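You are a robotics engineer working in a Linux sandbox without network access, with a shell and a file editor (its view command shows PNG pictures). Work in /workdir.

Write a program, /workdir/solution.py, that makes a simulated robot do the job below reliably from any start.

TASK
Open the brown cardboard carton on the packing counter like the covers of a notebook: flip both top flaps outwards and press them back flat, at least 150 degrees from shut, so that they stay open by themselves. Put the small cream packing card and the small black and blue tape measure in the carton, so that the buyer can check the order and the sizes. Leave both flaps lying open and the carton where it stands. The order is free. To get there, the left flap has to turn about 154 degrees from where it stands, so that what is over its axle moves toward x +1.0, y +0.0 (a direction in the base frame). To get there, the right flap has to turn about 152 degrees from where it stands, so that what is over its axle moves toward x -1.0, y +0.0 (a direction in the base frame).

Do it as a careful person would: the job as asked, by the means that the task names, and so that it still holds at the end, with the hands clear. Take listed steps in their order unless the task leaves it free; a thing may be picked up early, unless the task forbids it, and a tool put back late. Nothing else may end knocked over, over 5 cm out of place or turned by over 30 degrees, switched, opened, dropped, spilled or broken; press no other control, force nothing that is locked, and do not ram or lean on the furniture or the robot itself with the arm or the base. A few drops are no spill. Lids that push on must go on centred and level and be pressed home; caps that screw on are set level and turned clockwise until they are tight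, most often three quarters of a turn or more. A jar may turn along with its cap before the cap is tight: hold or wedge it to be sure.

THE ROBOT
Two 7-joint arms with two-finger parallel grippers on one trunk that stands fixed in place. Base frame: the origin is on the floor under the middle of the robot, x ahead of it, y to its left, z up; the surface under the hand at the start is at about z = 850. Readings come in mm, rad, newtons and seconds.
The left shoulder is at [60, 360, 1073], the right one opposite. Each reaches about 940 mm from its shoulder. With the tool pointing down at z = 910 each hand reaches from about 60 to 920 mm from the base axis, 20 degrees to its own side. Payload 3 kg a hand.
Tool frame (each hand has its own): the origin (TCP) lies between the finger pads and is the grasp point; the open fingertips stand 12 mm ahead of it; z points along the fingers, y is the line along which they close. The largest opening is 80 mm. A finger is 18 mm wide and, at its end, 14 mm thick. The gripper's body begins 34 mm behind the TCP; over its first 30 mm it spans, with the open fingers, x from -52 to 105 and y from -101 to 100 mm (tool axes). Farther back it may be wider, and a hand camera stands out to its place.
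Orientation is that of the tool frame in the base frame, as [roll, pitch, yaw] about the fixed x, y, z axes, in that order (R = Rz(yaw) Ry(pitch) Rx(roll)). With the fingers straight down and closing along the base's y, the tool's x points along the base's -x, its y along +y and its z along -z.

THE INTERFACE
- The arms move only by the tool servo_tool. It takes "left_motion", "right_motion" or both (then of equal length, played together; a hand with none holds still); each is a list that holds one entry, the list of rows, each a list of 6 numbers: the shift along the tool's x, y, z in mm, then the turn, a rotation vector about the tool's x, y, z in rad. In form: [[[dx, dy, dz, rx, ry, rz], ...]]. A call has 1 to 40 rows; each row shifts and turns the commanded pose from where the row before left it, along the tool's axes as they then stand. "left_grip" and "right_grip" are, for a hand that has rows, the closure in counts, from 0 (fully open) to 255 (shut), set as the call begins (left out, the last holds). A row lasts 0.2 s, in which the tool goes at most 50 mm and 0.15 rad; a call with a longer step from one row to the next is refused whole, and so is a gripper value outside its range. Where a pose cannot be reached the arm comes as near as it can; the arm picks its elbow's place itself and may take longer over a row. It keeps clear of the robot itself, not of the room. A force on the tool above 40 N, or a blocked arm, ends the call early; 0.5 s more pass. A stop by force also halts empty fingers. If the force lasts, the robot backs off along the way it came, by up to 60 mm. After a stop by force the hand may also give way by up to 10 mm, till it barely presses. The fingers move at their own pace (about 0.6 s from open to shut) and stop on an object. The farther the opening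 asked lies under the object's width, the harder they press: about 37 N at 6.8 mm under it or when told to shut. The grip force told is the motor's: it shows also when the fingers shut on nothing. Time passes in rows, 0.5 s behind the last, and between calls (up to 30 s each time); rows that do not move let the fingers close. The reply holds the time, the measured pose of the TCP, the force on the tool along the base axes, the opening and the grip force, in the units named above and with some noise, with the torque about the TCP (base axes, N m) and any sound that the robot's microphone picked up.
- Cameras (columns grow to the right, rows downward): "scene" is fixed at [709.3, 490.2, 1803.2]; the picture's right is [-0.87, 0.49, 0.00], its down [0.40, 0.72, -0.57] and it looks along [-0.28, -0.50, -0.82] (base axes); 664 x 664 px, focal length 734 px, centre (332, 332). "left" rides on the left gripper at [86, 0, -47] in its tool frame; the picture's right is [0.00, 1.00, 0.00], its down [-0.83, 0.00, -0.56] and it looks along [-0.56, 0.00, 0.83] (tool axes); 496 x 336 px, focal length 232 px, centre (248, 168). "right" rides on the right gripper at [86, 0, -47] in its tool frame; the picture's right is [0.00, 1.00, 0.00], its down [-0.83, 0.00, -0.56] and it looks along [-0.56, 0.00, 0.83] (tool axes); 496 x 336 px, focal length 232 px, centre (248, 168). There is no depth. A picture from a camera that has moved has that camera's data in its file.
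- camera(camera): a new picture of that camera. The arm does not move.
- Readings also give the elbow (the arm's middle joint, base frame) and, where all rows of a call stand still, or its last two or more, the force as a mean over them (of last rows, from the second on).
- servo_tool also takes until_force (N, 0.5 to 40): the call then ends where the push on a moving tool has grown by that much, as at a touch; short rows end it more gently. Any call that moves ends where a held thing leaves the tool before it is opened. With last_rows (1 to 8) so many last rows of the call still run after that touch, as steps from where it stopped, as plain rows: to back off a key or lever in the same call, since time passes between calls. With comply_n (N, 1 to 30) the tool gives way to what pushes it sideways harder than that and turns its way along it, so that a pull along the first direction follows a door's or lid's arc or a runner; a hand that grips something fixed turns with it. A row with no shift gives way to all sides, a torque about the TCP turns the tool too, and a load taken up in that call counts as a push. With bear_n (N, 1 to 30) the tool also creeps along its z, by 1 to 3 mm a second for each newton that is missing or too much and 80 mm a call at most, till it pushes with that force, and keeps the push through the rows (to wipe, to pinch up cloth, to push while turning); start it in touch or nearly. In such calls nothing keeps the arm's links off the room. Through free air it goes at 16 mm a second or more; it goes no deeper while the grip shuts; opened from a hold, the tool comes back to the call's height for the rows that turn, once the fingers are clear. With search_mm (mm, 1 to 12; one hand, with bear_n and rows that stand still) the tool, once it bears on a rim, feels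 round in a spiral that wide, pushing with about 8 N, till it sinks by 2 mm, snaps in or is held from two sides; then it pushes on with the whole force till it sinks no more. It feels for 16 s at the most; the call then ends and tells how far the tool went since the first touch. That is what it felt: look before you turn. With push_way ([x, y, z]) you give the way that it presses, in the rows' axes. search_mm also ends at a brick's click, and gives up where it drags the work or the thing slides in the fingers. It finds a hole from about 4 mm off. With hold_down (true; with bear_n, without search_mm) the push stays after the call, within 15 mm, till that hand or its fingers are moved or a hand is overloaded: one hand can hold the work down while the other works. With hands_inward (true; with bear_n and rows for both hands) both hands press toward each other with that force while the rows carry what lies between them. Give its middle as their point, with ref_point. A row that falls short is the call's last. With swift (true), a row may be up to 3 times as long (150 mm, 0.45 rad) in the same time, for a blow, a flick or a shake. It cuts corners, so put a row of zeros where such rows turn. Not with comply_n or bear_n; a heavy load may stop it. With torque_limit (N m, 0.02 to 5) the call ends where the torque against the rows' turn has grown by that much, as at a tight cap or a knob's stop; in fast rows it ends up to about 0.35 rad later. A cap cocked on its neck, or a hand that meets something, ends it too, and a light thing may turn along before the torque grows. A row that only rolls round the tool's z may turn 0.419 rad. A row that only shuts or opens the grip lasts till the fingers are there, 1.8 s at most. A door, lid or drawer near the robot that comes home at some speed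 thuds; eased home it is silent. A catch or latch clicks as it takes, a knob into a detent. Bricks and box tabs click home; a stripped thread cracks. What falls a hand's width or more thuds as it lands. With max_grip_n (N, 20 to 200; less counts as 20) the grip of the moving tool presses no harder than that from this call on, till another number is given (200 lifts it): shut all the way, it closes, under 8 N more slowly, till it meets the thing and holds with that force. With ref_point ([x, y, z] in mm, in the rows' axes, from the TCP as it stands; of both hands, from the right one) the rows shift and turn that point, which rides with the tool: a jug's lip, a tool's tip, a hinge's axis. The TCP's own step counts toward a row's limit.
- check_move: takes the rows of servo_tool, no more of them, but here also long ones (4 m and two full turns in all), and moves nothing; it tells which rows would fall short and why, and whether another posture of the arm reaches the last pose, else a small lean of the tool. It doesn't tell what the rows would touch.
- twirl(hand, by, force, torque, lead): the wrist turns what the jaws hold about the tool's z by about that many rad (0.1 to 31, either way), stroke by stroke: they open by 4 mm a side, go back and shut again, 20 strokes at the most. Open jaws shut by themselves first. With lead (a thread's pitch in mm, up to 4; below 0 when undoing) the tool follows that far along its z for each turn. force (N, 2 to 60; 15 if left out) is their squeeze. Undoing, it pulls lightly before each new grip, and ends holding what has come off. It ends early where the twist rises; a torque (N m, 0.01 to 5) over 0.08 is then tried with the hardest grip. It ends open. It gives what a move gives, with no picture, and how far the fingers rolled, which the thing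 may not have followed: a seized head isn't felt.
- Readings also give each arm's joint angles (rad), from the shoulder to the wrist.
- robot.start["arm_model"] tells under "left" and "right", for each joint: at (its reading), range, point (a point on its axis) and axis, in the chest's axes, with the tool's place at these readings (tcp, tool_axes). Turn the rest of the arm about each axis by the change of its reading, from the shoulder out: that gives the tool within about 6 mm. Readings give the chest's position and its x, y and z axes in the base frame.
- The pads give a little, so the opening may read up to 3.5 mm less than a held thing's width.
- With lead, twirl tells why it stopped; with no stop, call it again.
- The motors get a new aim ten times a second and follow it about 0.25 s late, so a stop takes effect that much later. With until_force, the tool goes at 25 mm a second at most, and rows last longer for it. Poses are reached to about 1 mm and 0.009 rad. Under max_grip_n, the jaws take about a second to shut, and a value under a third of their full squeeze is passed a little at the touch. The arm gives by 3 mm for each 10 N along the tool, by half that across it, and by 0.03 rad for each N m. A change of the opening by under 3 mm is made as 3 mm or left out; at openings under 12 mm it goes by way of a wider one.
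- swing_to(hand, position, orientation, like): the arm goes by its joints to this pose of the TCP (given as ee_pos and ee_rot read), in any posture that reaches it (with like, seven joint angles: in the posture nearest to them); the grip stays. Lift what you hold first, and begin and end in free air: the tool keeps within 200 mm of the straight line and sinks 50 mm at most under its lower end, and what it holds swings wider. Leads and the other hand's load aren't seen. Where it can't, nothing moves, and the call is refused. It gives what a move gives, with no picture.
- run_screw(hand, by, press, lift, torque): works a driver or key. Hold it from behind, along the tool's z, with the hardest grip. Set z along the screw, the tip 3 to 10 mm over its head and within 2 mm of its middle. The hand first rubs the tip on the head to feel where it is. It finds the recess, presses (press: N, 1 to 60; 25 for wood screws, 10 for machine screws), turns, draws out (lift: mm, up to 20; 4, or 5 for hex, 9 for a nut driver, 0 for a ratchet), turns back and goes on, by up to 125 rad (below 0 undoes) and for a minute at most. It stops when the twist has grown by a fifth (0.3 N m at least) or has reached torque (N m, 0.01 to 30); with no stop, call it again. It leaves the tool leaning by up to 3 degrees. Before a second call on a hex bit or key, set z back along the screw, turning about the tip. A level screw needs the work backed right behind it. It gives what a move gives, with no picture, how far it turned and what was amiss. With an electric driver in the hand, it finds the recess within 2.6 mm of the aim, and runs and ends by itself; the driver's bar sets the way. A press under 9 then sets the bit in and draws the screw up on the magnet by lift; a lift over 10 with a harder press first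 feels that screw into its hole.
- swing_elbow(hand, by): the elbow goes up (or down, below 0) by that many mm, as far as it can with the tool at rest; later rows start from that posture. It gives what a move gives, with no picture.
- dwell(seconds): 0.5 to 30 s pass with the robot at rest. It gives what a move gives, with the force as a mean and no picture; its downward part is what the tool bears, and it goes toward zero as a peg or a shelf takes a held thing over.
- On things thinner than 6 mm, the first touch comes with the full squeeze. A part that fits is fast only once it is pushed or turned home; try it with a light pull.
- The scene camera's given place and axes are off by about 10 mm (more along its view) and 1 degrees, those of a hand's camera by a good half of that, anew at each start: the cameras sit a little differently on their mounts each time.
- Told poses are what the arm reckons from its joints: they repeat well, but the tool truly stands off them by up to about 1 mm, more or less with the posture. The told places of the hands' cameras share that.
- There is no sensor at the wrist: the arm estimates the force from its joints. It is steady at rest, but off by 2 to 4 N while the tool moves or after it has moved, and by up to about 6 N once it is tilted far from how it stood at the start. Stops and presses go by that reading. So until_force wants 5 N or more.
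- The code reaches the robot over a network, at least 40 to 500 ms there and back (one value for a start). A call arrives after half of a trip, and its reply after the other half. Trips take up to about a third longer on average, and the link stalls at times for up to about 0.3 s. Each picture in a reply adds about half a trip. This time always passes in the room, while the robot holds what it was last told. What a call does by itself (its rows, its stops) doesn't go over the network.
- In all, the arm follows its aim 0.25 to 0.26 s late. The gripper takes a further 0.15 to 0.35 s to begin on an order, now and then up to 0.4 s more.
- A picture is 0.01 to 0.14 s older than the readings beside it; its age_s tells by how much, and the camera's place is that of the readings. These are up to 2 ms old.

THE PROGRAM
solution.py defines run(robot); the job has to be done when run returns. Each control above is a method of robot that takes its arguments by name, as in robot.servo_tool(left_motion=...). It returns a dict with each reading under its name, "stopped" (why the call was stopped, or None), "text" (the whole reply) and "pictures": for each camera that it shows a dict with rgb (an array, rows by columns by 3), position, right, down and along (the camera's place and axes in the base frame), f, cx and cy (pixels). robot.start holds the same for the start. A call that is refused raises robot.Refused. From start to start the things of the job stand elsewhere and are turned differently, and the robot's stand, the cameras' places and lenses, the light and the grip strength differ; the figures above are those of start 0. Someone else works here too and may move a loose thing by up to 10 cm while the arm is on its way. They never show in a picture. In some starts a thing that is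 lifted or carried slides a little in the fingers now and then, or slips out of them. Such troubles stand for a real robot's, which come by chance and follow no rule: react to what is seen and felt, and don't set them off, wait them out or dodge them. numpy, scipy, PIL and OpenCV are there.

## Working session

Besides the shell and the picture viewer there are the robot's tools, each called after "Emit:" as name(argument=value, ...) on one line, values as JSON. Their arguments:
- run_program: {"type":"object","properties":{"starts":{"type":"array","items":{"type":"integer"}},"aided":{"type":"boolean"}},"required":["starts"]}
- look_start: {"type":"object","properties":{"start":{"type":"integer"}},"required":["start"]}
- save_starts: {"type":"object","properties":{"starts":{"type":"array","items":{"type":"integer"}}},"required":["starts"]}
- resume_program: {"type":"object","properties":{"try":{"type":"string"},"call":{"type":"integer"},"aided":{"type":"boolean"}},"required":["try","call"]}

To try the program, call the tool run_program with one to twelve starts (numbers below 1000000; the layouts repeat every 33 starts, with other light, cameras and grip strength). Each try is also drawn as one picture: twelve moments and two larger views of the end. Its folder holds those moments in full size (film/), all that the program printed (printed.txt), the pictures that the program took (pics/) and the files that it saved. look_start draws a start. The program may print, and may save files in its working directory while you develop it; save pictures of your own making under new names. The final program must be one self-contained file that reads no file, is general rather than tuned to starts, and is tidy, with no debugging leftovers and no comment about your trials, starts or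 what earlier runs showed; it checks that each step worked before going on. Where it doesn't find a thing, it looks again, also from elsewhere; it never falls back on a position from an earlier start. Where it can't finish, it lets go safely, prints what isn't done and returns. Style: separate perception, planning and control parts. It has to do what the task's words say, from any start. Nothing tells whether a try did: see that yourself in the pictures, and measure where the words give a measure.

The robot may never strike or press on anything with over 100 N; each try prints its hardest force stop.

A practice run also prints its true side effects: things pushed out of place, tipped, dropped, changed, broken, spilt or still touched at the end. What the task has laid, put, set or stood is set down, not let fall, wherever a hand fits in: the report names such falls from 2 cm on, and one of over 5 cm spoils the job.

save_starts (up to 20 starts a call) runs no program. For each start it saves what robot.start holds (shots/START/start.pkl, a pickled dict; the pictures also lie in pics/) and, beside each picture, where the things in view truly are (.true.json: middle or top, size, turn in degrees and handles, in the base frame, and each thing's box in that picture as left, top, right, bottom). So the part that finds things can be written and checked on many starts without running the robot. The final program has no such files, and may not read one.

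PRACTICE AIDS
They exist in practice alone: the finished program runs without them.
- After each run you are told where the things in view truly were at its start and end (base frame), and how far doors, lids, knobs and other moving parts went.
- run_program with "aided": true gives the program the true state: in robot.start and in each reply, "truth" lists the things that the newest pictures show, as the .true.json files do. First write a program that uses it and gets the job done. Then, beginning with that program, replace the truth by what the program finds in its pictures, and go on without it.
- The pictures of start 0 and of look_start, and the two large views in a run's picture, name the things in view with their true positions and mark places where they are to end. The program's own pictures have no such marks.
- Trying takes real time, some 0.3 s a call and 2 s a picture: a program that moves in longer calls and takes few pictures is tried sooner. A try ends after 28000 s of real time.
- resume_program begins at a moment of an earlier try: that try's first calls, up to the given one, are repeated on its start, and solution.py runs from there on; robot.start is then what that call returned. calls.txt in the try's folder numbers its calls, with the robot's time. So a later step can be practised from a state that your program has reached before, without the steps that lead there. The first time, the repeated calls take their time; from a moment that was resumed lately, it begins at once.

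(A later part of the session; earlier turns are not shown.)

View /workdir/runs/089_start354/film.png

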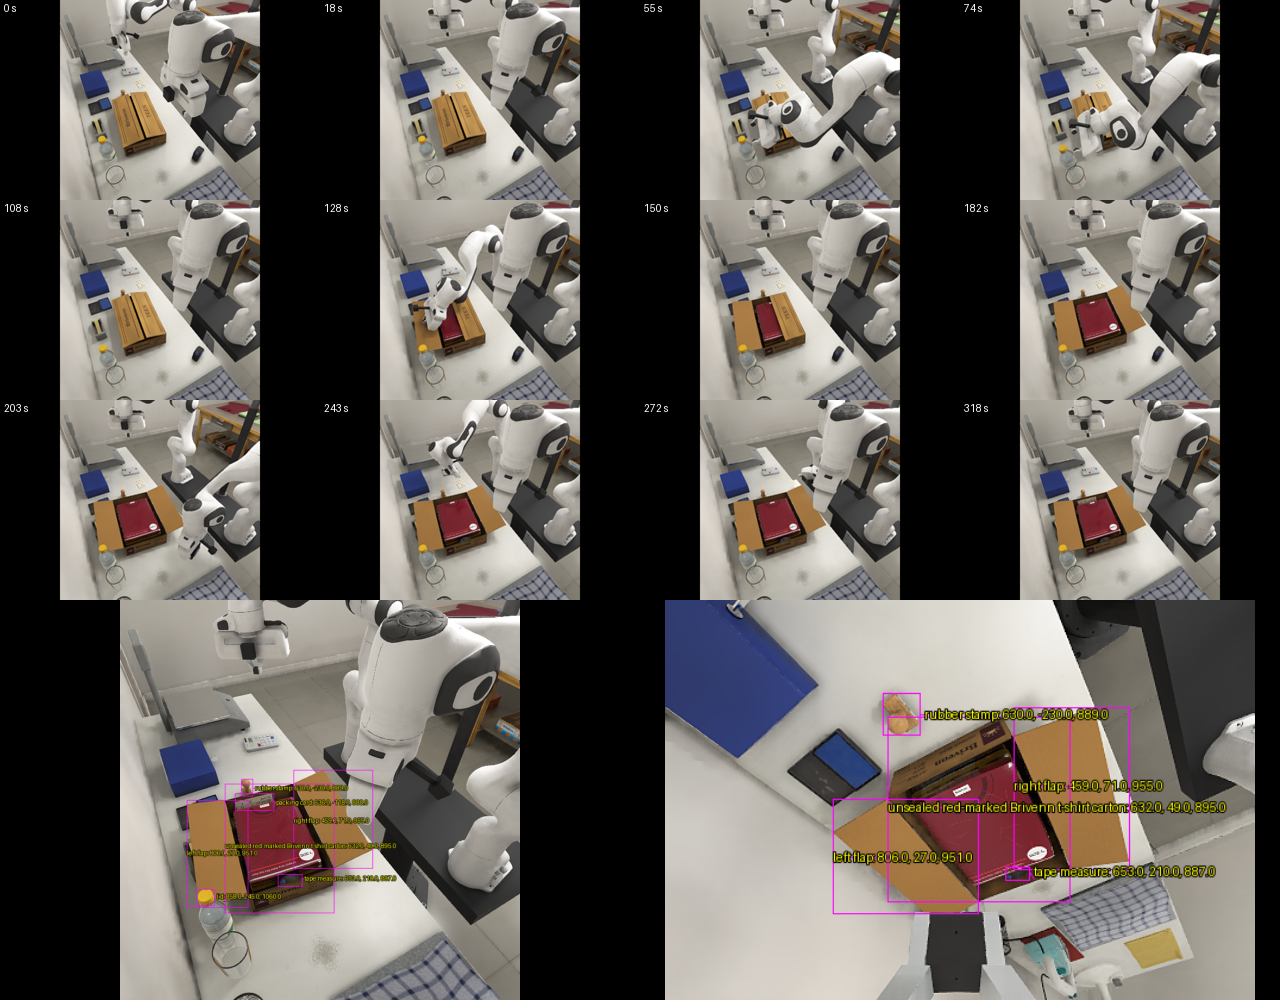

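Emit:
run_program(starts=[397,400,405,406,407,408,410,411,412,413,414,415])

```text
start 397: the program ran to its end; ended at 289 s after 159 calls; force stops 0; side effects: none; picture: runs/090_start397/film.png
truly, at the start (base frame, mm): left flap middle [599.0, 110.0, 952.0], turned to 10.8 degrees (shut 0.0, open 170.0); right flap middle [475.0, 102.0, 954.0], turned to 12.9 degrees (shut 0.0, open 170.0); packing card middle [410.0, -320.0, 850.0], turned -90.0 degrees; unsealed red-marked Brivenn t-shirt carton middle [537.0, 106.0, 895.0], turned -176.0 degrees; tape measure middle [332.0, 260.0, 883.0], turned 47.0 degrees; bagged t-shirt middle [535.0, 104.0, 917.0]; lid middle [800.0, 200.0, 1060.0], turned -90.0 degrees; rubber stamp middle [580.0, -230.0, 889.0], turned -90.0 degrees; water bottle middle [800.0, 200.0, 956.0], turned -90.0 degrees
truly, at the end (base frame, mm): left flap middle [711.0, 115.0, 952.0], turned to 168.7 degrees (shut 0.0, open 170.0); right flap middle [361.0, 97.0, 954.0], turned to 166.6 degrees (shut 0.0, open 170.0); packing card middle [537.0, -60.0, 889.0], turned 3.0 degrees; unsealed red-marked Brivenn t-shirt carton middle [536.0, 106.0, 895.0], turned -177.0 degrees; tape measure middle [529.0, 268.0, 887.0], turned 3.0 degrees; rubber stamp middle [580.0, -230.0, 889.0], turned -90.0 degrees
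truly, parts that move: left flap turns from 0 (shut) to 170 (open) degrees: 10.8 at the start, 10.8 to 168.7 on the way, 168.7 at the end; right flap turns from 0 (shut) to 170 (open) degrees: 12.9 at the start, 0.4 to 166.6 on the way, 166.6 at the end; cash box key turns from 0 (shut) to 90 (open) degrees: 0 at the start, 0 to 0 on the way, 0 at the end; cash box lid turns from 0 (shut) to 105 (open) degrees: -0 at the start, -0 to -0 on the way, -0 at the end; iron heat dial turns from 0 (shut) to 270 (open) degrees: 0 at the start, 0 to 0 on the way, 0 at the end; top packing counter drawer slides from 0 (shut) to 488 (open) mm: 0 at the start, 0 to 0 on the way, 0 at the end
put the tape measure in: the tape is not where it was
Done.

start 400: the program ran to its end; ended at 551 s after 314 calls; force stops 0; side effects: none; picture: runs/090_start400/film.png
truly, at the start (base frame, mm): left flap middle [596.0, 57.0, 952.0], turned to 10.8 degrees (shut 0.0, open 170.0); right flap middle [472.0, 63.0, 954.0], turned to 12.9 degrees (shut 0.0, open 170.0); packing card middle [410.0, -420.0, 850.0], turned -90.0 degrees; unsealed red-marked Brivenn t-shirt carton middle [534.0, 60.0, 895.0], turned 177.0 degrees; tape measure middle [344.0, 210.0, 883.0], turned 18.0 degrees; lid middle [800.0, 100.0, 1060.0], turned -90.0 degrees; rubber stamp middle [580.0, -330.0, 889.0], turned -90.0 degrees; ink pad middle [760.0, -320.0, 858.0], turned -90.0 degrees; tape dispenser middle [810.0, -120.0, 886.0], turned -90.0 degrees; iron plug middle [885.0, 440.0, 1050.0], turned -90.0 degrees; bagged t-shirt middle [532.0, 58.0, 917.0]; water bottle middle [800.0, 100.0, 956.0], turned -90.0 degrees; bagged t-shirt middle [533.0, 61.0, 892.0]; tumbler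 middle [800.0, 220.0, 896.0], turned -90.0 degrees
truly, at the end (base frame, mm): left flap middle [705.0, 52.0, 951.0], turned to 170.0 degrees (shut 0.0, open 170.0); right flap middle [355.0, 69.0, 955.0], turned to 166.0 degrees (shut 0.0, open 170.0); packing card middle [499.0, -103.0, 888.0], turned -3.0 degrees; unsealed red-marked Brivenn t-shirt carton middle [529.0, 61.0, 895.0], turned 177.0 degrees; tape measure middle [538.0, 225.0, 887.0], turned 177.0 degrees; rubber stamp middle [580.0, -330.0, 889.0], turned -90.0 degrees
truly, parts that move: left flap turns from 0 (shut) to 170 (open) degrees: 10.8 at the start, 10.8 to 170 on the way, 170 at the end; right flap turns from 0 (shut) to 170 (open) degrees: 12.9 at the start, -0 to 166 on the way, 166 at the end; cash box key turns from 0 (shut) to 90 (open) degrees: 0 at the start, 0 to 0 on the way, 0 at the end; cash box lid turns from 0 (shut) to 105 (open) degrees: -0 at the start, -0 to -0 on the way, -0 at the end; iron heat dial turns from 0 (shut) to 270 (open) degrees: 0 at the start, 0 to 0 on the way, 0 at the end; top packing counter drawer slides from 0 (shut) to 488 (open) mm: 0 at the start, 0 to 0 on the way, 0 at the end
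put the tape measure in: it has slipped out of the fingers
put the tape measure in: there is no room for the hand, or no arm reaches
put the tape measure in: the tape is not where it was
put the tape measure in: there is no room for the hand, or no arm reaches
put the card in: the card is not where it was
put the tape measure in: it has slipped out of the fingers
Done.

start 405: the program ran to its end; ended at 236 s after 118 calls; force stops 0; side effects: none; picture: runs/090_start405/film.png
truly, at the start (base frame, mm): left flap middle [570.0, 160.0, 952.0], turned to 10.8 degrees (shut 0.0, open 170.0); right flap middle [452.0, 120.0, 954.0], turned to 12.9 degrees (shut 0.0, open 170.0); packing card middle [410.0, -270.0, 850.0], turned -90.0 degrees; unsealed red-marked Brivenn t-shirt carton middle [511.0, 140.0, 895.0], turned -161.0 degrees; tape measure middle [523.0, 477.0, 883.0], turned 178.0 degrees; bagged t-shirt middle [510.0, 137.0, 917.0]; lid middle [800.0, 250.0, 1060.0], turned -90.0 degrees; rubber stamp middle [580.0, -180.0, 889.0], turned -90.0 degrees; bagged t-shirt middle [510.0, 140.0, 892.0]; bagged t-shirt middle [510.0, 143.0, 867.0]; ink pad middle [760.0, -170.0, 858.0], turned -90.0 degrees
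truly, at the end (base frame, mm): left flap middle [679.0, 196.0, 954.0], turned to 166.7 degrees (shut 0.0, open 170.0); right flap middle [347.0, 84.0, 952.0], turned to 168.9 degrees (shut 0.0, open 170.0); packing card middle [558.0, -18.0, 888.0], turned 19.0 degrees; unsealed red-marked Brivenn t-shirt carton middle [513.0, 140.0, 895.0], turned -161.0 degrees; tape measure middle [461.0, 294.0, 887.0], turned -163.0 degrees; rubber stamp middle [580.0, -180.0, 889.0], turned -90.0 degrees
truly, parts that move: left flap turns from 0 (shut) to 170 (open) degrees: 10.8 at the start, 2.9 to 166.7 on the way, 166.7 at the end; right flap turns from 0 (shut) to 170 (open) degrees: 12.9 at the start, 12.9 to 168.9 on the way, 168.9 at the end; cash box key turns from 0 (shut) to 90 (open) degrees: 0 at the start, 0 to 0 on the way, 0 at the end; cash box lid turns from 0 (shut) to 105 (open) degrees: -0 at the start, -0 to -0 on the way, -0 at the end; top packing counter drawer slides from 0 (shut) to 488 (open) mm: 0 at the start, 0 to 0 on the way, 0 at the end
Done.

start 406: the program ran to its end; ended at 303 s after 136 calls; force stops 0; side effects: none; picture: runs/090_start406/film.png
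truly, at the start (base frame, mm): left flap middle [734.0, -36.0, 952.0], turned to 10.8 degrees (shut 0.0, open 170.0); right flap middle [610.0, -32.0, 954.0], turned to 12.9 degrees (shut 0.0, open 170.0); packing card middle [510.0, -420.0, 850.0], turned -90.0 degrees; unsealed red-marked Brivenn t-shirt carton middle [672.0, -34.0, 895.0], turned 178.0 degrees; tape measure middle [471.0, 300.0, 883.0], turned -10.0 degrees; bagged t-shirt middle [670.0, -36.0, 917.0]; lid middle [900.0, 100.0, 1060.0], turned -90.0 degrees; bagged t-shirt middle [671.0, -33.0, 892.0]; rubber stamp middle [680.0, -330.0, 889.0], turned -90.0 degrees; bagged t-shirt middle [672.0, -31.0, 867.0]; water bottle middle [900.0, 100.0, 956.0], turned -90.0 degrees
truly, at the end (base frame, mm): left flap middle [844.0, -42.0, 952.0], turned to 169.2 degrees (shut 0.0, open 170.0); right flap middle [495.0, -25.0, 956.0], turned to 164.6 degrees (shut 0.0, open 170.0); packing card middle [670.0, -199.0, 888.0], turned -3.0 degrees; unsealed red-marked Brivenn t-shirt carton middle [669.0, -34.0, 895.0], turned 177.0 degrees; tape measure middle [678.0, 129.0, 887.0], turned -2.0 degrees; rubber stamp middle [680.0, -330.0, 889.0], turned -90.0 degrees
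truly, parts that move: left flap turns from 0 (shut) to 170 (open) degrees: 10.8 at the start, 10.8 to 169.2 on the way, 169.2 at the end; right flap turns from 0 (shut) to 170 (open) degrees: 12.9 at the start, 0.1 to 164.6 on the way, 164.6 at the end; cash box key turns from 0 (shut) to 90 (open) degrees: 0 at the start, 0 to 0 on the way, 0 at the end; cash box lid turns from 0 (shut) to 105 (open) degrees: -0 at the start, -0 to -0 on the way, -0 at the end; top packing counter drawer slides from 0 (shut) to 488 (open) mm: 0 at the start, 0 to 0 on the way, 0 at the end
Done.

start 407: the program ran to its end; ended at 280 s after 153 calls; force stops 0; side effects: none; picture: runs/090_start407/film.png
truly, at the start (base frame, mm): left flap middle [600.0, -29.0, 952.0], turned to 10.8 degrees (shut 0.0, open 170.0); right flap middle [536.0, 77.0, 954.0], turned to 12.9 degrees (shut 0.0, open 170.0); packing card middle [460.0, -370.0, 850.0], turned -90.0 degrees; unsealed red-marked Brivenn t-shirt carton middle [568.0, 24.0, 895.0], turned 121.0 degrees; tape measure middle [558.0, 361.0, 883.0], turned -73.0 degrees; lid middle [850.0, 150.0, 1060.0], turned -90.0 degrees; water bottle middle [850.0, 150.0, 956.0], turned -90.0 degrees; bagged t-shirt middle [565.0, 25.0, 917.0]; rubber stamp middle [630.0, -280.0, 889.0], turned -90.0 degrees; tumbler middle [850.0, 270.0, 896.0], turned -90.0 degrees; iron plug middle [935.0, 490.0, 1050.0], turned -90.0 degrees
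truly, at the end (base frame, mm): left flap middle [657.0, -125.0, 952.0], turned to 168.8 degrees (shut 0.0, open 170.0); right flap middle [477.0, 175.0, 955.0], turned to 166.0 degrees (shut 0.0, open 170.0); packing card middle [428.0, -63.0, 888.0], turned -59.0 degrees; unsealed red-marked Brivenn t-shirt carton middle [567.0, 25.0, 895.0], turned 121.0 degrees; tape measure middle [706.0, 109.0, 887.0], turned -59.0 degrees; rubber stamp middle [630.0, -280.0, 889.0], turned -90.0 degrees
truly, parts that move: left flap turns from 0 (shut) to 170 (open) degrees: 10.8 at the start, 10.8 to 168.8 on the way, 168.8 at the end; right flap turns from 0 (shut) to 170 (open) degrees: 12.9 at the start, 0.6 to 166 on the way, 166 at the end; cash box key turns from 0 (shut) to 90 (open) degrees: 0 at the start, 0 to 0 on the way, 0 at the end; cash box lid turns from 0 (shut) to 105 (open) degrees: -0 at the start, -0 to -0 on the way, -0 at the end; top packing counter drawer slides from 0 (shut) to 488 (open) mm: 0 at the start, 0 to 0 on the way, 0 at the end; iron heat dial turns from 0 (shut) to 270 (open) degrees: 0 at the start, 0 to 0 on the way, 0 at the end
Done.

start 408: the program ran to its end; ended at 262 s after 143 calls; force stops 0; side effects: none; picture: runs/090_start408/film.png
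truly, at the start (base frame, mm): left flap middle [684.0, -97.0, 952.0], turned to 10.8 degrees (shut 0.0, open 170.0); right flap middle [642.0, 20.0, 954.0], turned to 12.9 degrees (shut 0.0, open 170.0); packing card middle [560.0, -470.0, 850.0], turned -90.0 degrees; unsealed red-marked Brivenn t-shirt carton middle [663.0, -39.0, 895.0], turned 110.0 degrees; tape measure middle [706.0, 212.0, 883.0], turned 3.0 degrees; bagged t-shirt middle [660.0, -38.0, 917.0]; bagged t-shirt middle [663.0, -38.0, 892.0]; lid middle [950.0, 50.0, 1060.0], turned -90.0 degrees; bagged t-shirt middle [666.0, -38.0, 867.0]; water bottle middle [950.0, 50.0, 956.0], turned -90.0 degrees; rubber stamp middle [730.0, -380.0, 889.0], turned -90.0 degrees; tumbler middle [950.0, 170.0, 896.0], turned -90.0 degrees
truly, at the end (base frame, mm): left flap middle [725.0, -202.0, 952.0], turned to 168.8 degrees (shut 0.0, open 170.0); right flap middle [602.0, 126.0, 954.0], turned to 166.7 degrees (shut 0.0, open 170.0); packing card middle [512.0, -103.0, 888.0], turned -69.0 degrees; unsealed red-marked Brivenn t-shirt carton middle [663.0, -38.0, 895.0], turned 111.0 degrees; tape measure middle [816.0, 22.0, 887.0], turned 111.0 degrees
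truly, parts that move: left flap turns from 0 (shut) to 170 (open) degrees: 10.8 at the start, 10.8 to 168.8 on the way, 168.8 at the end; right flap turns from 0 (shut) to 170 (open) degrees: 12.9 at the start, 0.9 to 166.7 on the way, 166.7 at the end; top packing counter drawer slides from 0 (shut) to 488 (open) mm: 0 at the start, 0 to 0 on the way, 0 at the end; cash box key turns from 0 (shut) to 90 (open) degrees: 0 at the start, 0 to 0 on the way, 0 at the end; cash box lid turns from 0 (shut) to 105 (open) degrees: -0 at the start, -0 to -0 on the way, -0 at the end
Done.

start 410: the program ran to its end; ended at 278 s after 118 calls; force stops 0; side effects: none; picture: runs/090_start410/film.png
truly, at the start (base frame, mm): left flap middle [706.0, 50.0, 952.0], turned to 10.8 degrees (shut 0.0, open 170.0); right flap middle [584.0, 26.0, 954.0], turned to 12.9 degrees (shut 0.0, open 170.0); packing card middle [510.0, -370.0, 850.0], turned -90.0 degrees; unsealed red-marked Brivenn t-shirt carton middle [645.0, 38.0, 895.0], turned -169.0 degrees; tape measure middle [501.0, 350.0, 883.0], turned 20.0 degrees; lid middle [900.0, 150.0, 1060.0], turned -90.0 degrees; bagged t-shirt middle [644.0, 36.0, 917.0]; rubber stamp middle [680.0, -280.0, 889.0], turned -90.0 degrees; bagged t-shirt middle [644.0, 39.0, 892.0]
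truly, at the end (base frame, mm): left flap middle [818.0, 74.0, 954.0], turned to 167.1 degrees (shut 0.0, open 170.0); right flap middle [475.0, 3.0, 952.0], turned to 168.6 degrees (shut 0.0, open 170.0); packing card middle [654.0, -116.0, 892.0], turned 11.0 degrees; unsealed red-marked Brivenn t-shirt carton middle [646.0, 39.0, 895.0], turned -168.0 degrees; tape measure middle [615.0, 198.0, 887.0], turned 12.0 degrees; rubber stamp middle [680.0, -280.0, 889.0], turned -90.0 degrees
truly, parts that move: left flap turns from 0 (shut) to 170 (open) degrees: 10.8 at the start, 3.1 to 167.1 on the way, 167.1 at the end; right flap turns from 0 (shut) to 170 (open) degrees: 12.9 at the start, 12.9 to 168.6 on the way, 168.6 at the end; cash box key turns from 0 (shut) to 90 (open) degrees: 0 at the start, 0 to 0 on the way, 0 at the end; cash box lid turns from 0 (shut) to 105 (open) degrees: -0 at the start, -0 to -0 on the way, -0 at the end; top packing counter drawer slides from 0 (shut) to 488 (open) mm: 0 at the start, 0 to 0 on the way, 0 at the end
Done.

start 411: the program ran to its end; ended at 368 s after 214 calls; force stops 0; side effects: none; picture: runs/090_start411/film.png
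truly, at the start (base frame, mm): left flap middle [532.0, -50.0, 952.0], turned to 10.8 degrees (shut 0.0, open 170.0); right flap middle [408.0, -50.0, 954.0], turned to 12.9 degrees (shut 0.0, open 170.0); packing card middle [360.0, -470.0, 850.0], turned -90.0 degrees; unsealed red-marked Brivenn t-shirt carton middle [470.0, -50.0, 895.0], turned -180.0 degrees; tape measure middle [401.0, 195.0, 883.0], turned -120.0 degrees; lid middle [750.0, 50.0, 1060.0], turned -90.0 degrees; water bottle middle [750.0, 50.0, 956.0], turned -90.0 degrees; rubber stamp middle [530.0, -380.0, 889.0], turned -90.0 degrees; bagged t-shirt middle [468.0, -52.0, 917.0]; ink pad middle [710.0, -370.0, 858.0], turned -90.0 degrees; tumbler middle [750.0, 170.0, 896.0], turned -90.0 degrees; iron plug middle [835.0, 390.0, 1050.0], turned -90.0 degrees; bagged t-shirt middle [469.0, -49.0, 892.0]; cash box lid middle [691.0, -610.0, 913.0], turned to -0.0 degrees (shut 0.0, open 105.0); cash box key middle [606.0, -609.0, 886.0], turned to 0.0 degrees (shut 0.0, open 90.0); bagged t-shirt middle [470.0, -47.0, 867.0]
truly, at the end (base frame, mm): left flap middle [642.0, -52.0, 953.0], turned to 167.4 degrees (shut 0.0, open 170.0); right flap middle [293.0, -47.0, 956.0], turned to 165.1 degrees (shut 0.0, open 170.0); packing card middle [440.0, -214.0, 888.0], turned -1.0 degrees; unsealed red-marked Brivenn t-shirt carton middle [468.0, -50.0, 895.0], turned 179.0 degrees; tape measure middle [470.0, 116.0, 887.0], turned 180.0 degrees; rubber stamp middle [530.0, -380.0, 889.0], turned -90.0 degrees
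truly, parts that move: left flap turns from 0 (shut) to 170 (open) degrees: 10.8 at the start, 10.8 to 167.4 on the way, 167.4 at the end; right flap turns from 0 (shut) to 170 (open) degrees: 12.9 at the start, -0 to 165.1 on the way, 165.1 at the end; cash box lid turns from 0 (shut) to 105 (open) degrees: -0 at the start, -0 to -0 on the way, -0 at the end; cash box key turns from 0 (shut) to 90 (open) degrees: 0 at the start, 0 to 0 on the way, 0 at the end; top packing counter drawer slides from 0 (shut) to 488 (open) mm: 0 at the start, 0 to 0 on the way, 0 at the end
put the tape measure in: it has slipped out of the fingers
put the tape measure in: it has slipped out of the fingers
stand back: a swing was refused: it found no way there; nothing moved
stand back: a swing was refused: it found no way there; nothing moved
stand back: a swing was refused: it found no way there; nothing moved
Done.

start 412: the program ran to its end; ended at 242 s after 130 calls; force stops 0; side effects: none; picture: runs/090_start412/film.png
truly, at the start (base frame, mm): left flap middle [641.0, 60.0, 952.0], turned to 10.8 degrees (shut 0.0, open 170.0); right flap middle [517.0, 59.0, 954.0], turned to 12.9 degrees (shut 0.0, open 170.0); packing card middle [460.0, -270.0, 850.0], turned -90.0 degrees; unsealed red-marked Brivenn t-shirt carton middle [579.0, 59.0, 895.0], turned -180.0 degrees; tape measure middle [406.0, 470.0, 883.0], turned 2.0 degrees; rubber stamp middle [630.0, -180.0, 889.0], turned -90.0 degrees; lid middle [850.0, 250.0, 1060.0], turned -90.0 degrees; bagged t-shirt middle [577.0, 57.0, 917.0]; bagged t-shirt middle [578.0, 60.0, 892.0]; bagged t-shirt middle [579.0, 62.0, 867.0]; ink pad middle [810.0, -170.0, 858.0], turned -90.0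 degrees; water bottle middle [850.0, 250.0, 956.0], turned -90.0 degrees; cash box key middle [706.0, -409.0, 886.0], turned to 0.0 degrees (shut 0.0, open 90.0)
truly, at the end (base frame, mm): left flap middle [754.0, 61.0, 954.0], turned to 166.7 degrees (shut 0.0, open 170.0); right flap middle [404.0, 58.0, 952.0], turned to 168.6 degrees (shut 0.0, open 170.0); packing card middle [546.0, -106.0, 889.0], turned 0.0 degrees; unsealed red-marked Brivenn t-shirt carton middle [579.0, 60.0, 895.0], turned -180.0 degrees; tape measure middle [578.0, 222.0, 887.0], turned 0.0 degrees; lid middle [850.0, 250.0, 1060.0], turned -90.0 degrees; rubber stamp middle [630.0, -180.0, 889.0], turned -90.0 degrees
truly, parts that move: left flap turns from 0 (shut) to 170 (open) degrees: 10.8 at the start, 3.2 to 166.7 on the way, 166.7 at the end; right flap turns from 0 (shut) to 170 (open) degrees: 12.9 at the start, 12.9 to 168.6 on the way, 168.6 at the end; cash box key turns from 0 (shut) to 90 (open) degrees: 0 at the start, 0 to 0 on the way, 0 at the end; cash box lid turns from 0 (shut) to 105 (open) degrees: -0 at the start, -0 to -0 on the way, -0 at the end; top packing counter drawer slides from 0 (shut) to 488 (open) mm: 0 at the start, 0 to 0 on the way, 0 at the end
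Done.

start 413: the program ran to its end; ended at 272 s after 140 calls; force stops 0; side effects: none; picture: runs/090_start413/film.png
truly, at the start (base frame, mm): left flap middle [635.0, 102.0, 952.0], turned to 10.8 degrees (shut 0.0, open 170.0); right flap middle [591.0, -14.0, 954.0], turned to 12.9 degrees (shut 0.0, open 170.0); packing card middle [510.0, -420.0, 850.0], turned -90.0 degrees; unsealed red-marked Brivenn t-shirt carton middle [613.0, 44.0, 895.0], turned -110.0 degrees; tape measure middle [602.0, 289.0, 883.0], turned -87.0 degrees; lid middle [900.0, 100.0, 1060.0], turned -90.0 degrees; bagged t-shirt middle [614.0, 42.0, 917.0]; bagged t-shirt middle [612.0, 44.0, 892.0]; bagged t-shirt middle [610.0, 46.0, 867.0]; water bottle middle [900.0, 100.0, 956.0], turned -90.0 degrees; rubber stamp middle [680.0, -330.0, 889.0], turned -90.0 degrees; tumbler middle [900.0, 220.0, 896.0], turned -90.0 degrees
truly, at the end (base frame, mm): left flap middle [671.0, 210.0, 955.0], turned to 165.8 degrees (shut 0.0, open 170.0); right flap middle [555.0, -120.0, 953.0], turned to 167.6 degrees (shut 0.0, open 170.0); packing card middle [475.0, 103.0, 890.0], turned 70.0 degrees; unsealed red-marked Brivenn t-shirt carton middle [613.0, 45.0, 895.0], turned -109.0 degrees; tape measure middle [767.0, -10.0, 887.0], turned -111.0 degrees
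truly, parts that move: left flap turns from 0 (shut) to 170 (open) degrees: 10.8 at the start, 2.5 to 165.8 on the way, 165.8 at the end; right flap turns from 0 (shut) to 170 (open) degrees: 12.9 at the start, 12.9 to 167.6 on the way, 167.6 at the end; cash box key turns from 0 (shut) to 90 (open) degrees: 0 at the start, 0 to 0 on the way, 0 at the end; top packing counter drawer slides from 0 (shut) to 488 (open) mm: 0 at the start, 0 to 0 on the way, 0 at the end; iron heat dial turns from 0 (shut) to 270 (open) degrees: 0 at the start, 0 to 0 on the way, 0 at the end; cash box lid turns from 0 (shut) to 105 (open) degrees: -0 at the start, -0 to -0 on the way, -0 at the end
Done.

start 414: the program ran to its end; ended at 267 s after 136 calls; force stops 0; side effects: none; picture: runs/090_start414/film.png
truly, at the start (base frame, mm): left flap middle [673.0, 3.0, 952.0], turned to 10.8 degrees (shut 0.0, open 170.0); right flap middle [549.0, 9.0, 954.0], turned to 12.9 degrees (shut 0.0, open 170.0); packing card middle [460.0, -420.0, 850.0], turned -90.0 degrees; unsealed red-marked Brivenn t-shirt carton middle [611.0, 6.0, 895.0], turned 177.0 degrees; tape measure middle [704.0, 320.0, 883.0], turned -60.0 degrees; lid middle [850.0, 100.0, 1060.0], turned -90.0 degrees; bagged t-shirt middle [609.0, 4.0, 917.0]; water bottle middle [850.0, 100.0, 956.0], turned -90.0 degrees; tumbler middle [850.0, 220.0, 896.0], turned -90.0 degrees; rubber stamp middle [630.0, -330.0, 889.0], turned -90.0 degrees; pen pot middle [860.0, 360.0, 899.0], turned -90.0 degrees
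truly, at the end (base frame, mm): left flap middle [785.0, -6.0, 953.0], turned to 167.7 degrees (shut 0.0, open 170.0); right flap middle [437.0, 17.0, 955.0], turned to 165.8 degrees (shut 0.0, open 170.0); packing card middle [606.0, -159.0, 888.0], turned -4.0 degrees; unsealed red-marked Brivenn t-shirt carton middle [611.0, 6.0, 895.0], turned 176.0 degrees; tape measure middle [623.0, 167.0, 887.0], turned -4.0 degrees; rubber stamp middle [630.0, -330.0, 889.0], turned -90.0 degrees
truly, parts that move: left flap turns from 0 (shut) to 170 (open) degrees: 10.8 at the start, 10.8 to 167.7 on the way, 167.7 at the end; right flap turns from 0 (shut) to 170 (open) degrees: 12.9 at the start, -0 to 165.8 on the way, 165.8 at the end; cash box key turns from 0 (shut) to 90 (open) degrees: 0 at the start, 0 to 0 on the way, 0 at the end; cash box lid turns from 0 (shut) to 105 (open) degrees: -0 at the start, -0 to -0 on the way, -0 at the end; top packing counter drawer slides from 0 (shut) to 488 (open) mm: 0 at the start, 0 to 0 on the way, 0 at the end; iron heat dial turns from 0 (shut) to 270 (open) degrees: 0 at the start, 0 to 0 on the way, 0 at the end
Done.

start 415: the program ran to its end; ended at 278 s after 134 calls; force stops 0; side effects: none; picture: runs/090_start415/film.png
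truly, at the start (base frame, mm): left flap middle [754.0, 123.0, 952.0], turned to 10.8 degrees (shut 0.0, open 170.0); right flap middle [633.0, 95.0, 954.0], turned to 12.9 degrees (shut 0.0, open 170.0); packing card middle [560.0, -320.0, 850.0], turned -90.0 degrees; unsealed red-marked Brivenn t-shirt carton middle [694.0, 109.0, 895.0], turned -167.0 degrees; tape measure middle [519.0, 441.0, 883.0], turned -16.0 degrees; bagged t-shirt middle [693.0, 107.0, 917.0]; rubber stamp middle [730.0, -230.0, 889.0], turned -90.0 degrees; bagged t-shirt middle [693.0, 109.0, 892.0]
truly, at the end (base frame, mm): left flap middle [863.0, 151.0, 951.0], turned to 170.0 degrees (shut 0.0, open 170.0); right flap middle [523.0, 67.0, 954.0], turned to 166.8 degrees (shut 0.0, open 170.0); packing card middle [731.0, -52.0, 888.0], turned 14.0 degrees; unsealed red-marked Brivenn t-shirt carton middle [693.0, 109.0, 895.0], turned -166.0 degrees; tape measure middle [653.0, 267.0, 887.0], turned 15.0 degrees
truly, parts that move: left flap turns from 0 (shut) to 170 (open) degrees: 10.8 at the start, 10.8 to 170 on the way, 170 at the end; right flap turns from 0 (shut) to 170 (open) degrees: 12.9 at the start, -0 to 166.8 on the way, 166.8 at the end; top packing counter drawer slides from 0 (shut) to 488 (open) mm: 0 at the start, 0 to 0 on the way, 0 at the end; iron heat dial turns from 0 (shut) to 270 (open) degrees: 0 at the start, 0 to 0 on the way, 0 at the end; cash box key turns from 0 (shut) to 90 (open) degrees: 0 at the start, 0 to 0 on the way, 0 at the end; cash box lid turns from 0 (shut) to 105 (open) degrees: -0 at the start, -0 to -0 on the way, -0 at the end
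put the tape measure in: it has slipped out of the fingers
Done.
```

View /workdir/runs/090_start400/film.png

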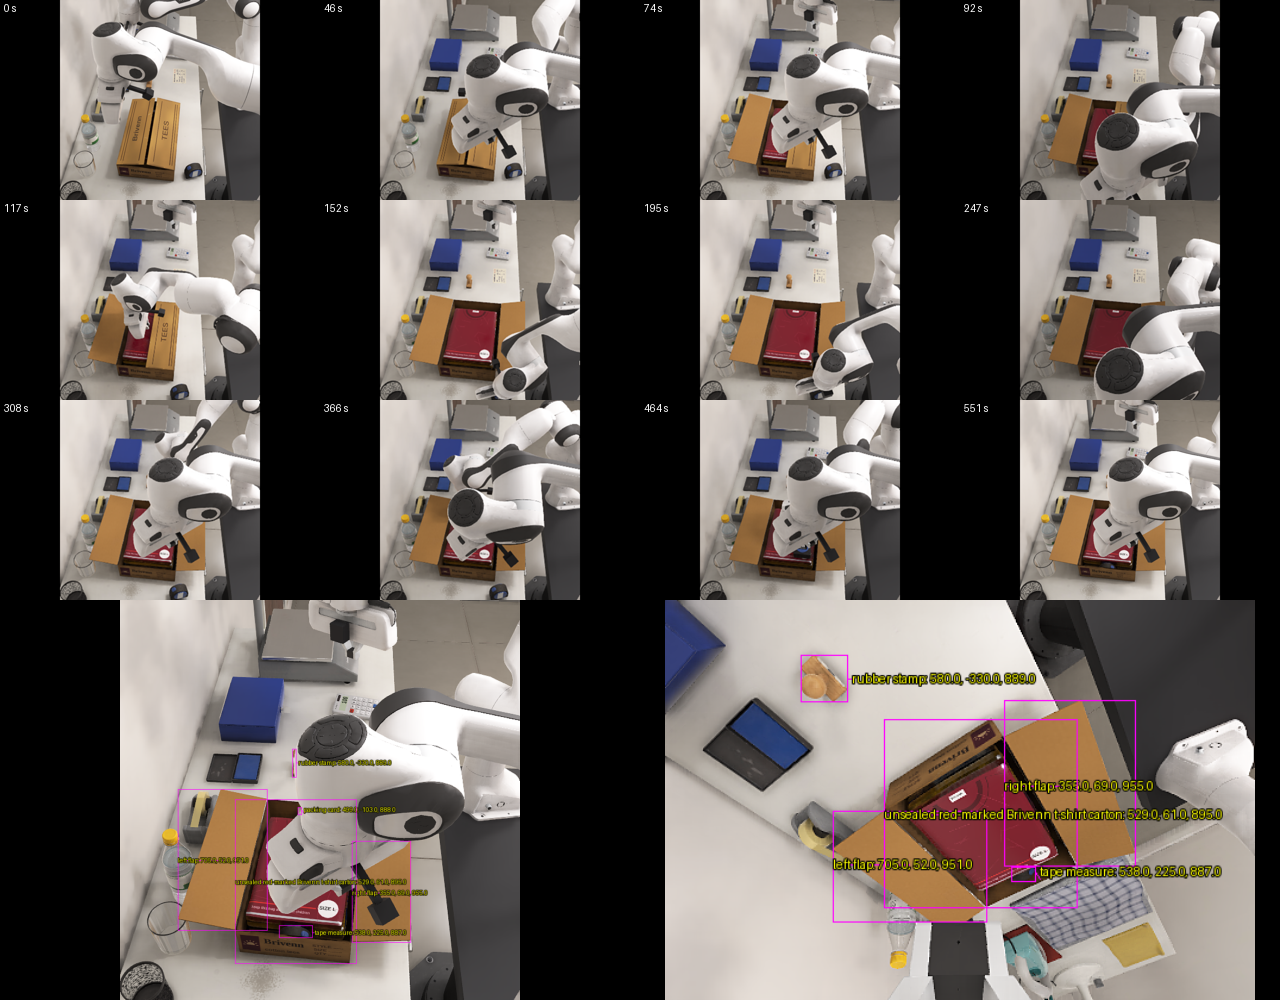

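View /workdir/runs/090_start411/film.png

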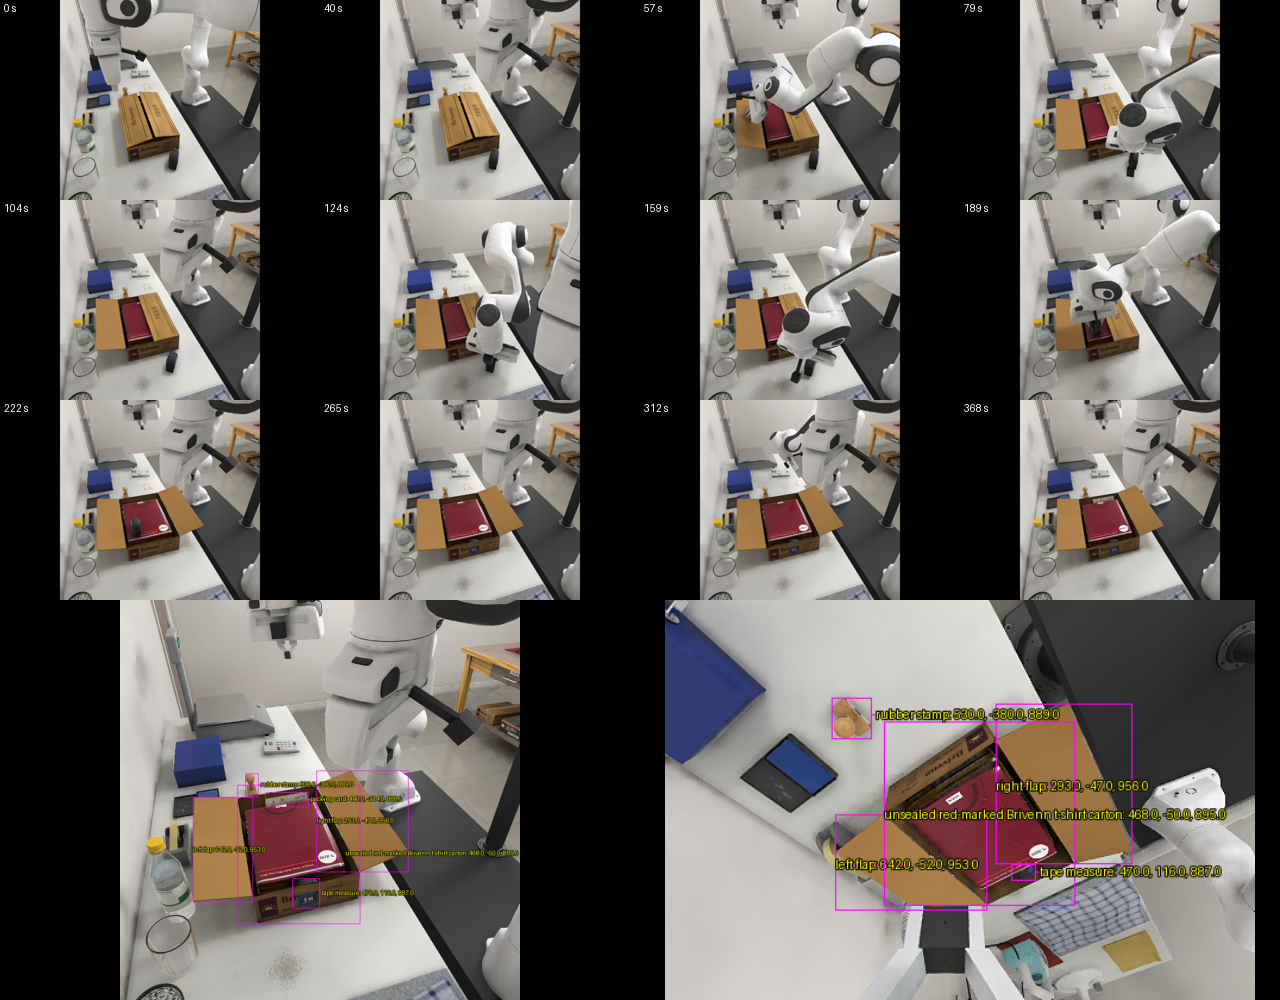

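```bash
cd /workdir; ls runs/090_start411; sed -n '1,6p' runs/090_start411/calls.txt | cut -c1-200; grep -n -i -E "swing|refus" runs/090_start411/calls.txt | cut -c1-220; tail -22 runs/090_start411/calls.txt | cut -c1-150
```

```text
calls.txt
film
film.png
pics
printed.txt
solution.py
1 2.0 s servo_tool
2 2.2 s camera
3 2.6 s camera
4 4.8 s servo_tool
5 5.0 s camera
6 5.3 s camera
190 334.1 s servo_tool
191 336.1 s servo_tool
192 337.2 s servo_tool
193 337.4 s camera
194 339.3 s servo_tool
195 339.6 s check_move
196 345.3 s servo_tool
197 346.8 s servo_tool
198 347.0 s camera
199 347.8 s check_move
200 351.3 s servo_tool
201 356.4 s servo_tool
202 357.9 s servo_tool
203 360.1 s servo_tool
204 360.3 s camera
205 360.6 s check_move
206 362.6 s servo_tool
207 362.8 s check_move
208 366.3 s servo_tool
209 367.8 s servo_tool
210 368.0 s camera
211 368.3 s camera
```

```bash
cd /workdir; ls runs/090_start411/film; ls runs/090_start411/pics | tail -4; python3 - <<'E'
from PIL import Image
import glob
f=sorted(glob.glob('runs/090_start411/film/*.png'))
print([ (x.split('/')[-1], Image.open(x).size) for x in f][-4:])
p=sorted(glob.glob('runs/090_start411/pics/*left.png'))[-1]
a=Image.open([x for x in f if Image.open(x).size[0]>600][-1]).convert('RGB'); b=Image.open(p).convert('RGB')
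o=Image.new('RGB',(1300,660))
o.paste(a.crop((200,330,480,600)).resize((660,636),Image.LANCZOS),(0,0)); o.paste(b.resize((640,434),Image.LANCZOS),(660,0)); o.save('dev/z411.png')
E
```

```text
00_0s.png
01_40s.png
02_57s.png
03_79s.png
04_104s.png
05_124s.png
06_159s.png
07_189s.png
08_222s.png
09_265s.png
10_312s.png
11_368s.png
246_left.json
246_left.png
247_right.json
247_right.png
[('08_222s.png', (640, 400)), ('09_265s.png', (640, 400)), ('10_312s.png', (640, 400)), ('11_368s.png', (640, 400))]
```

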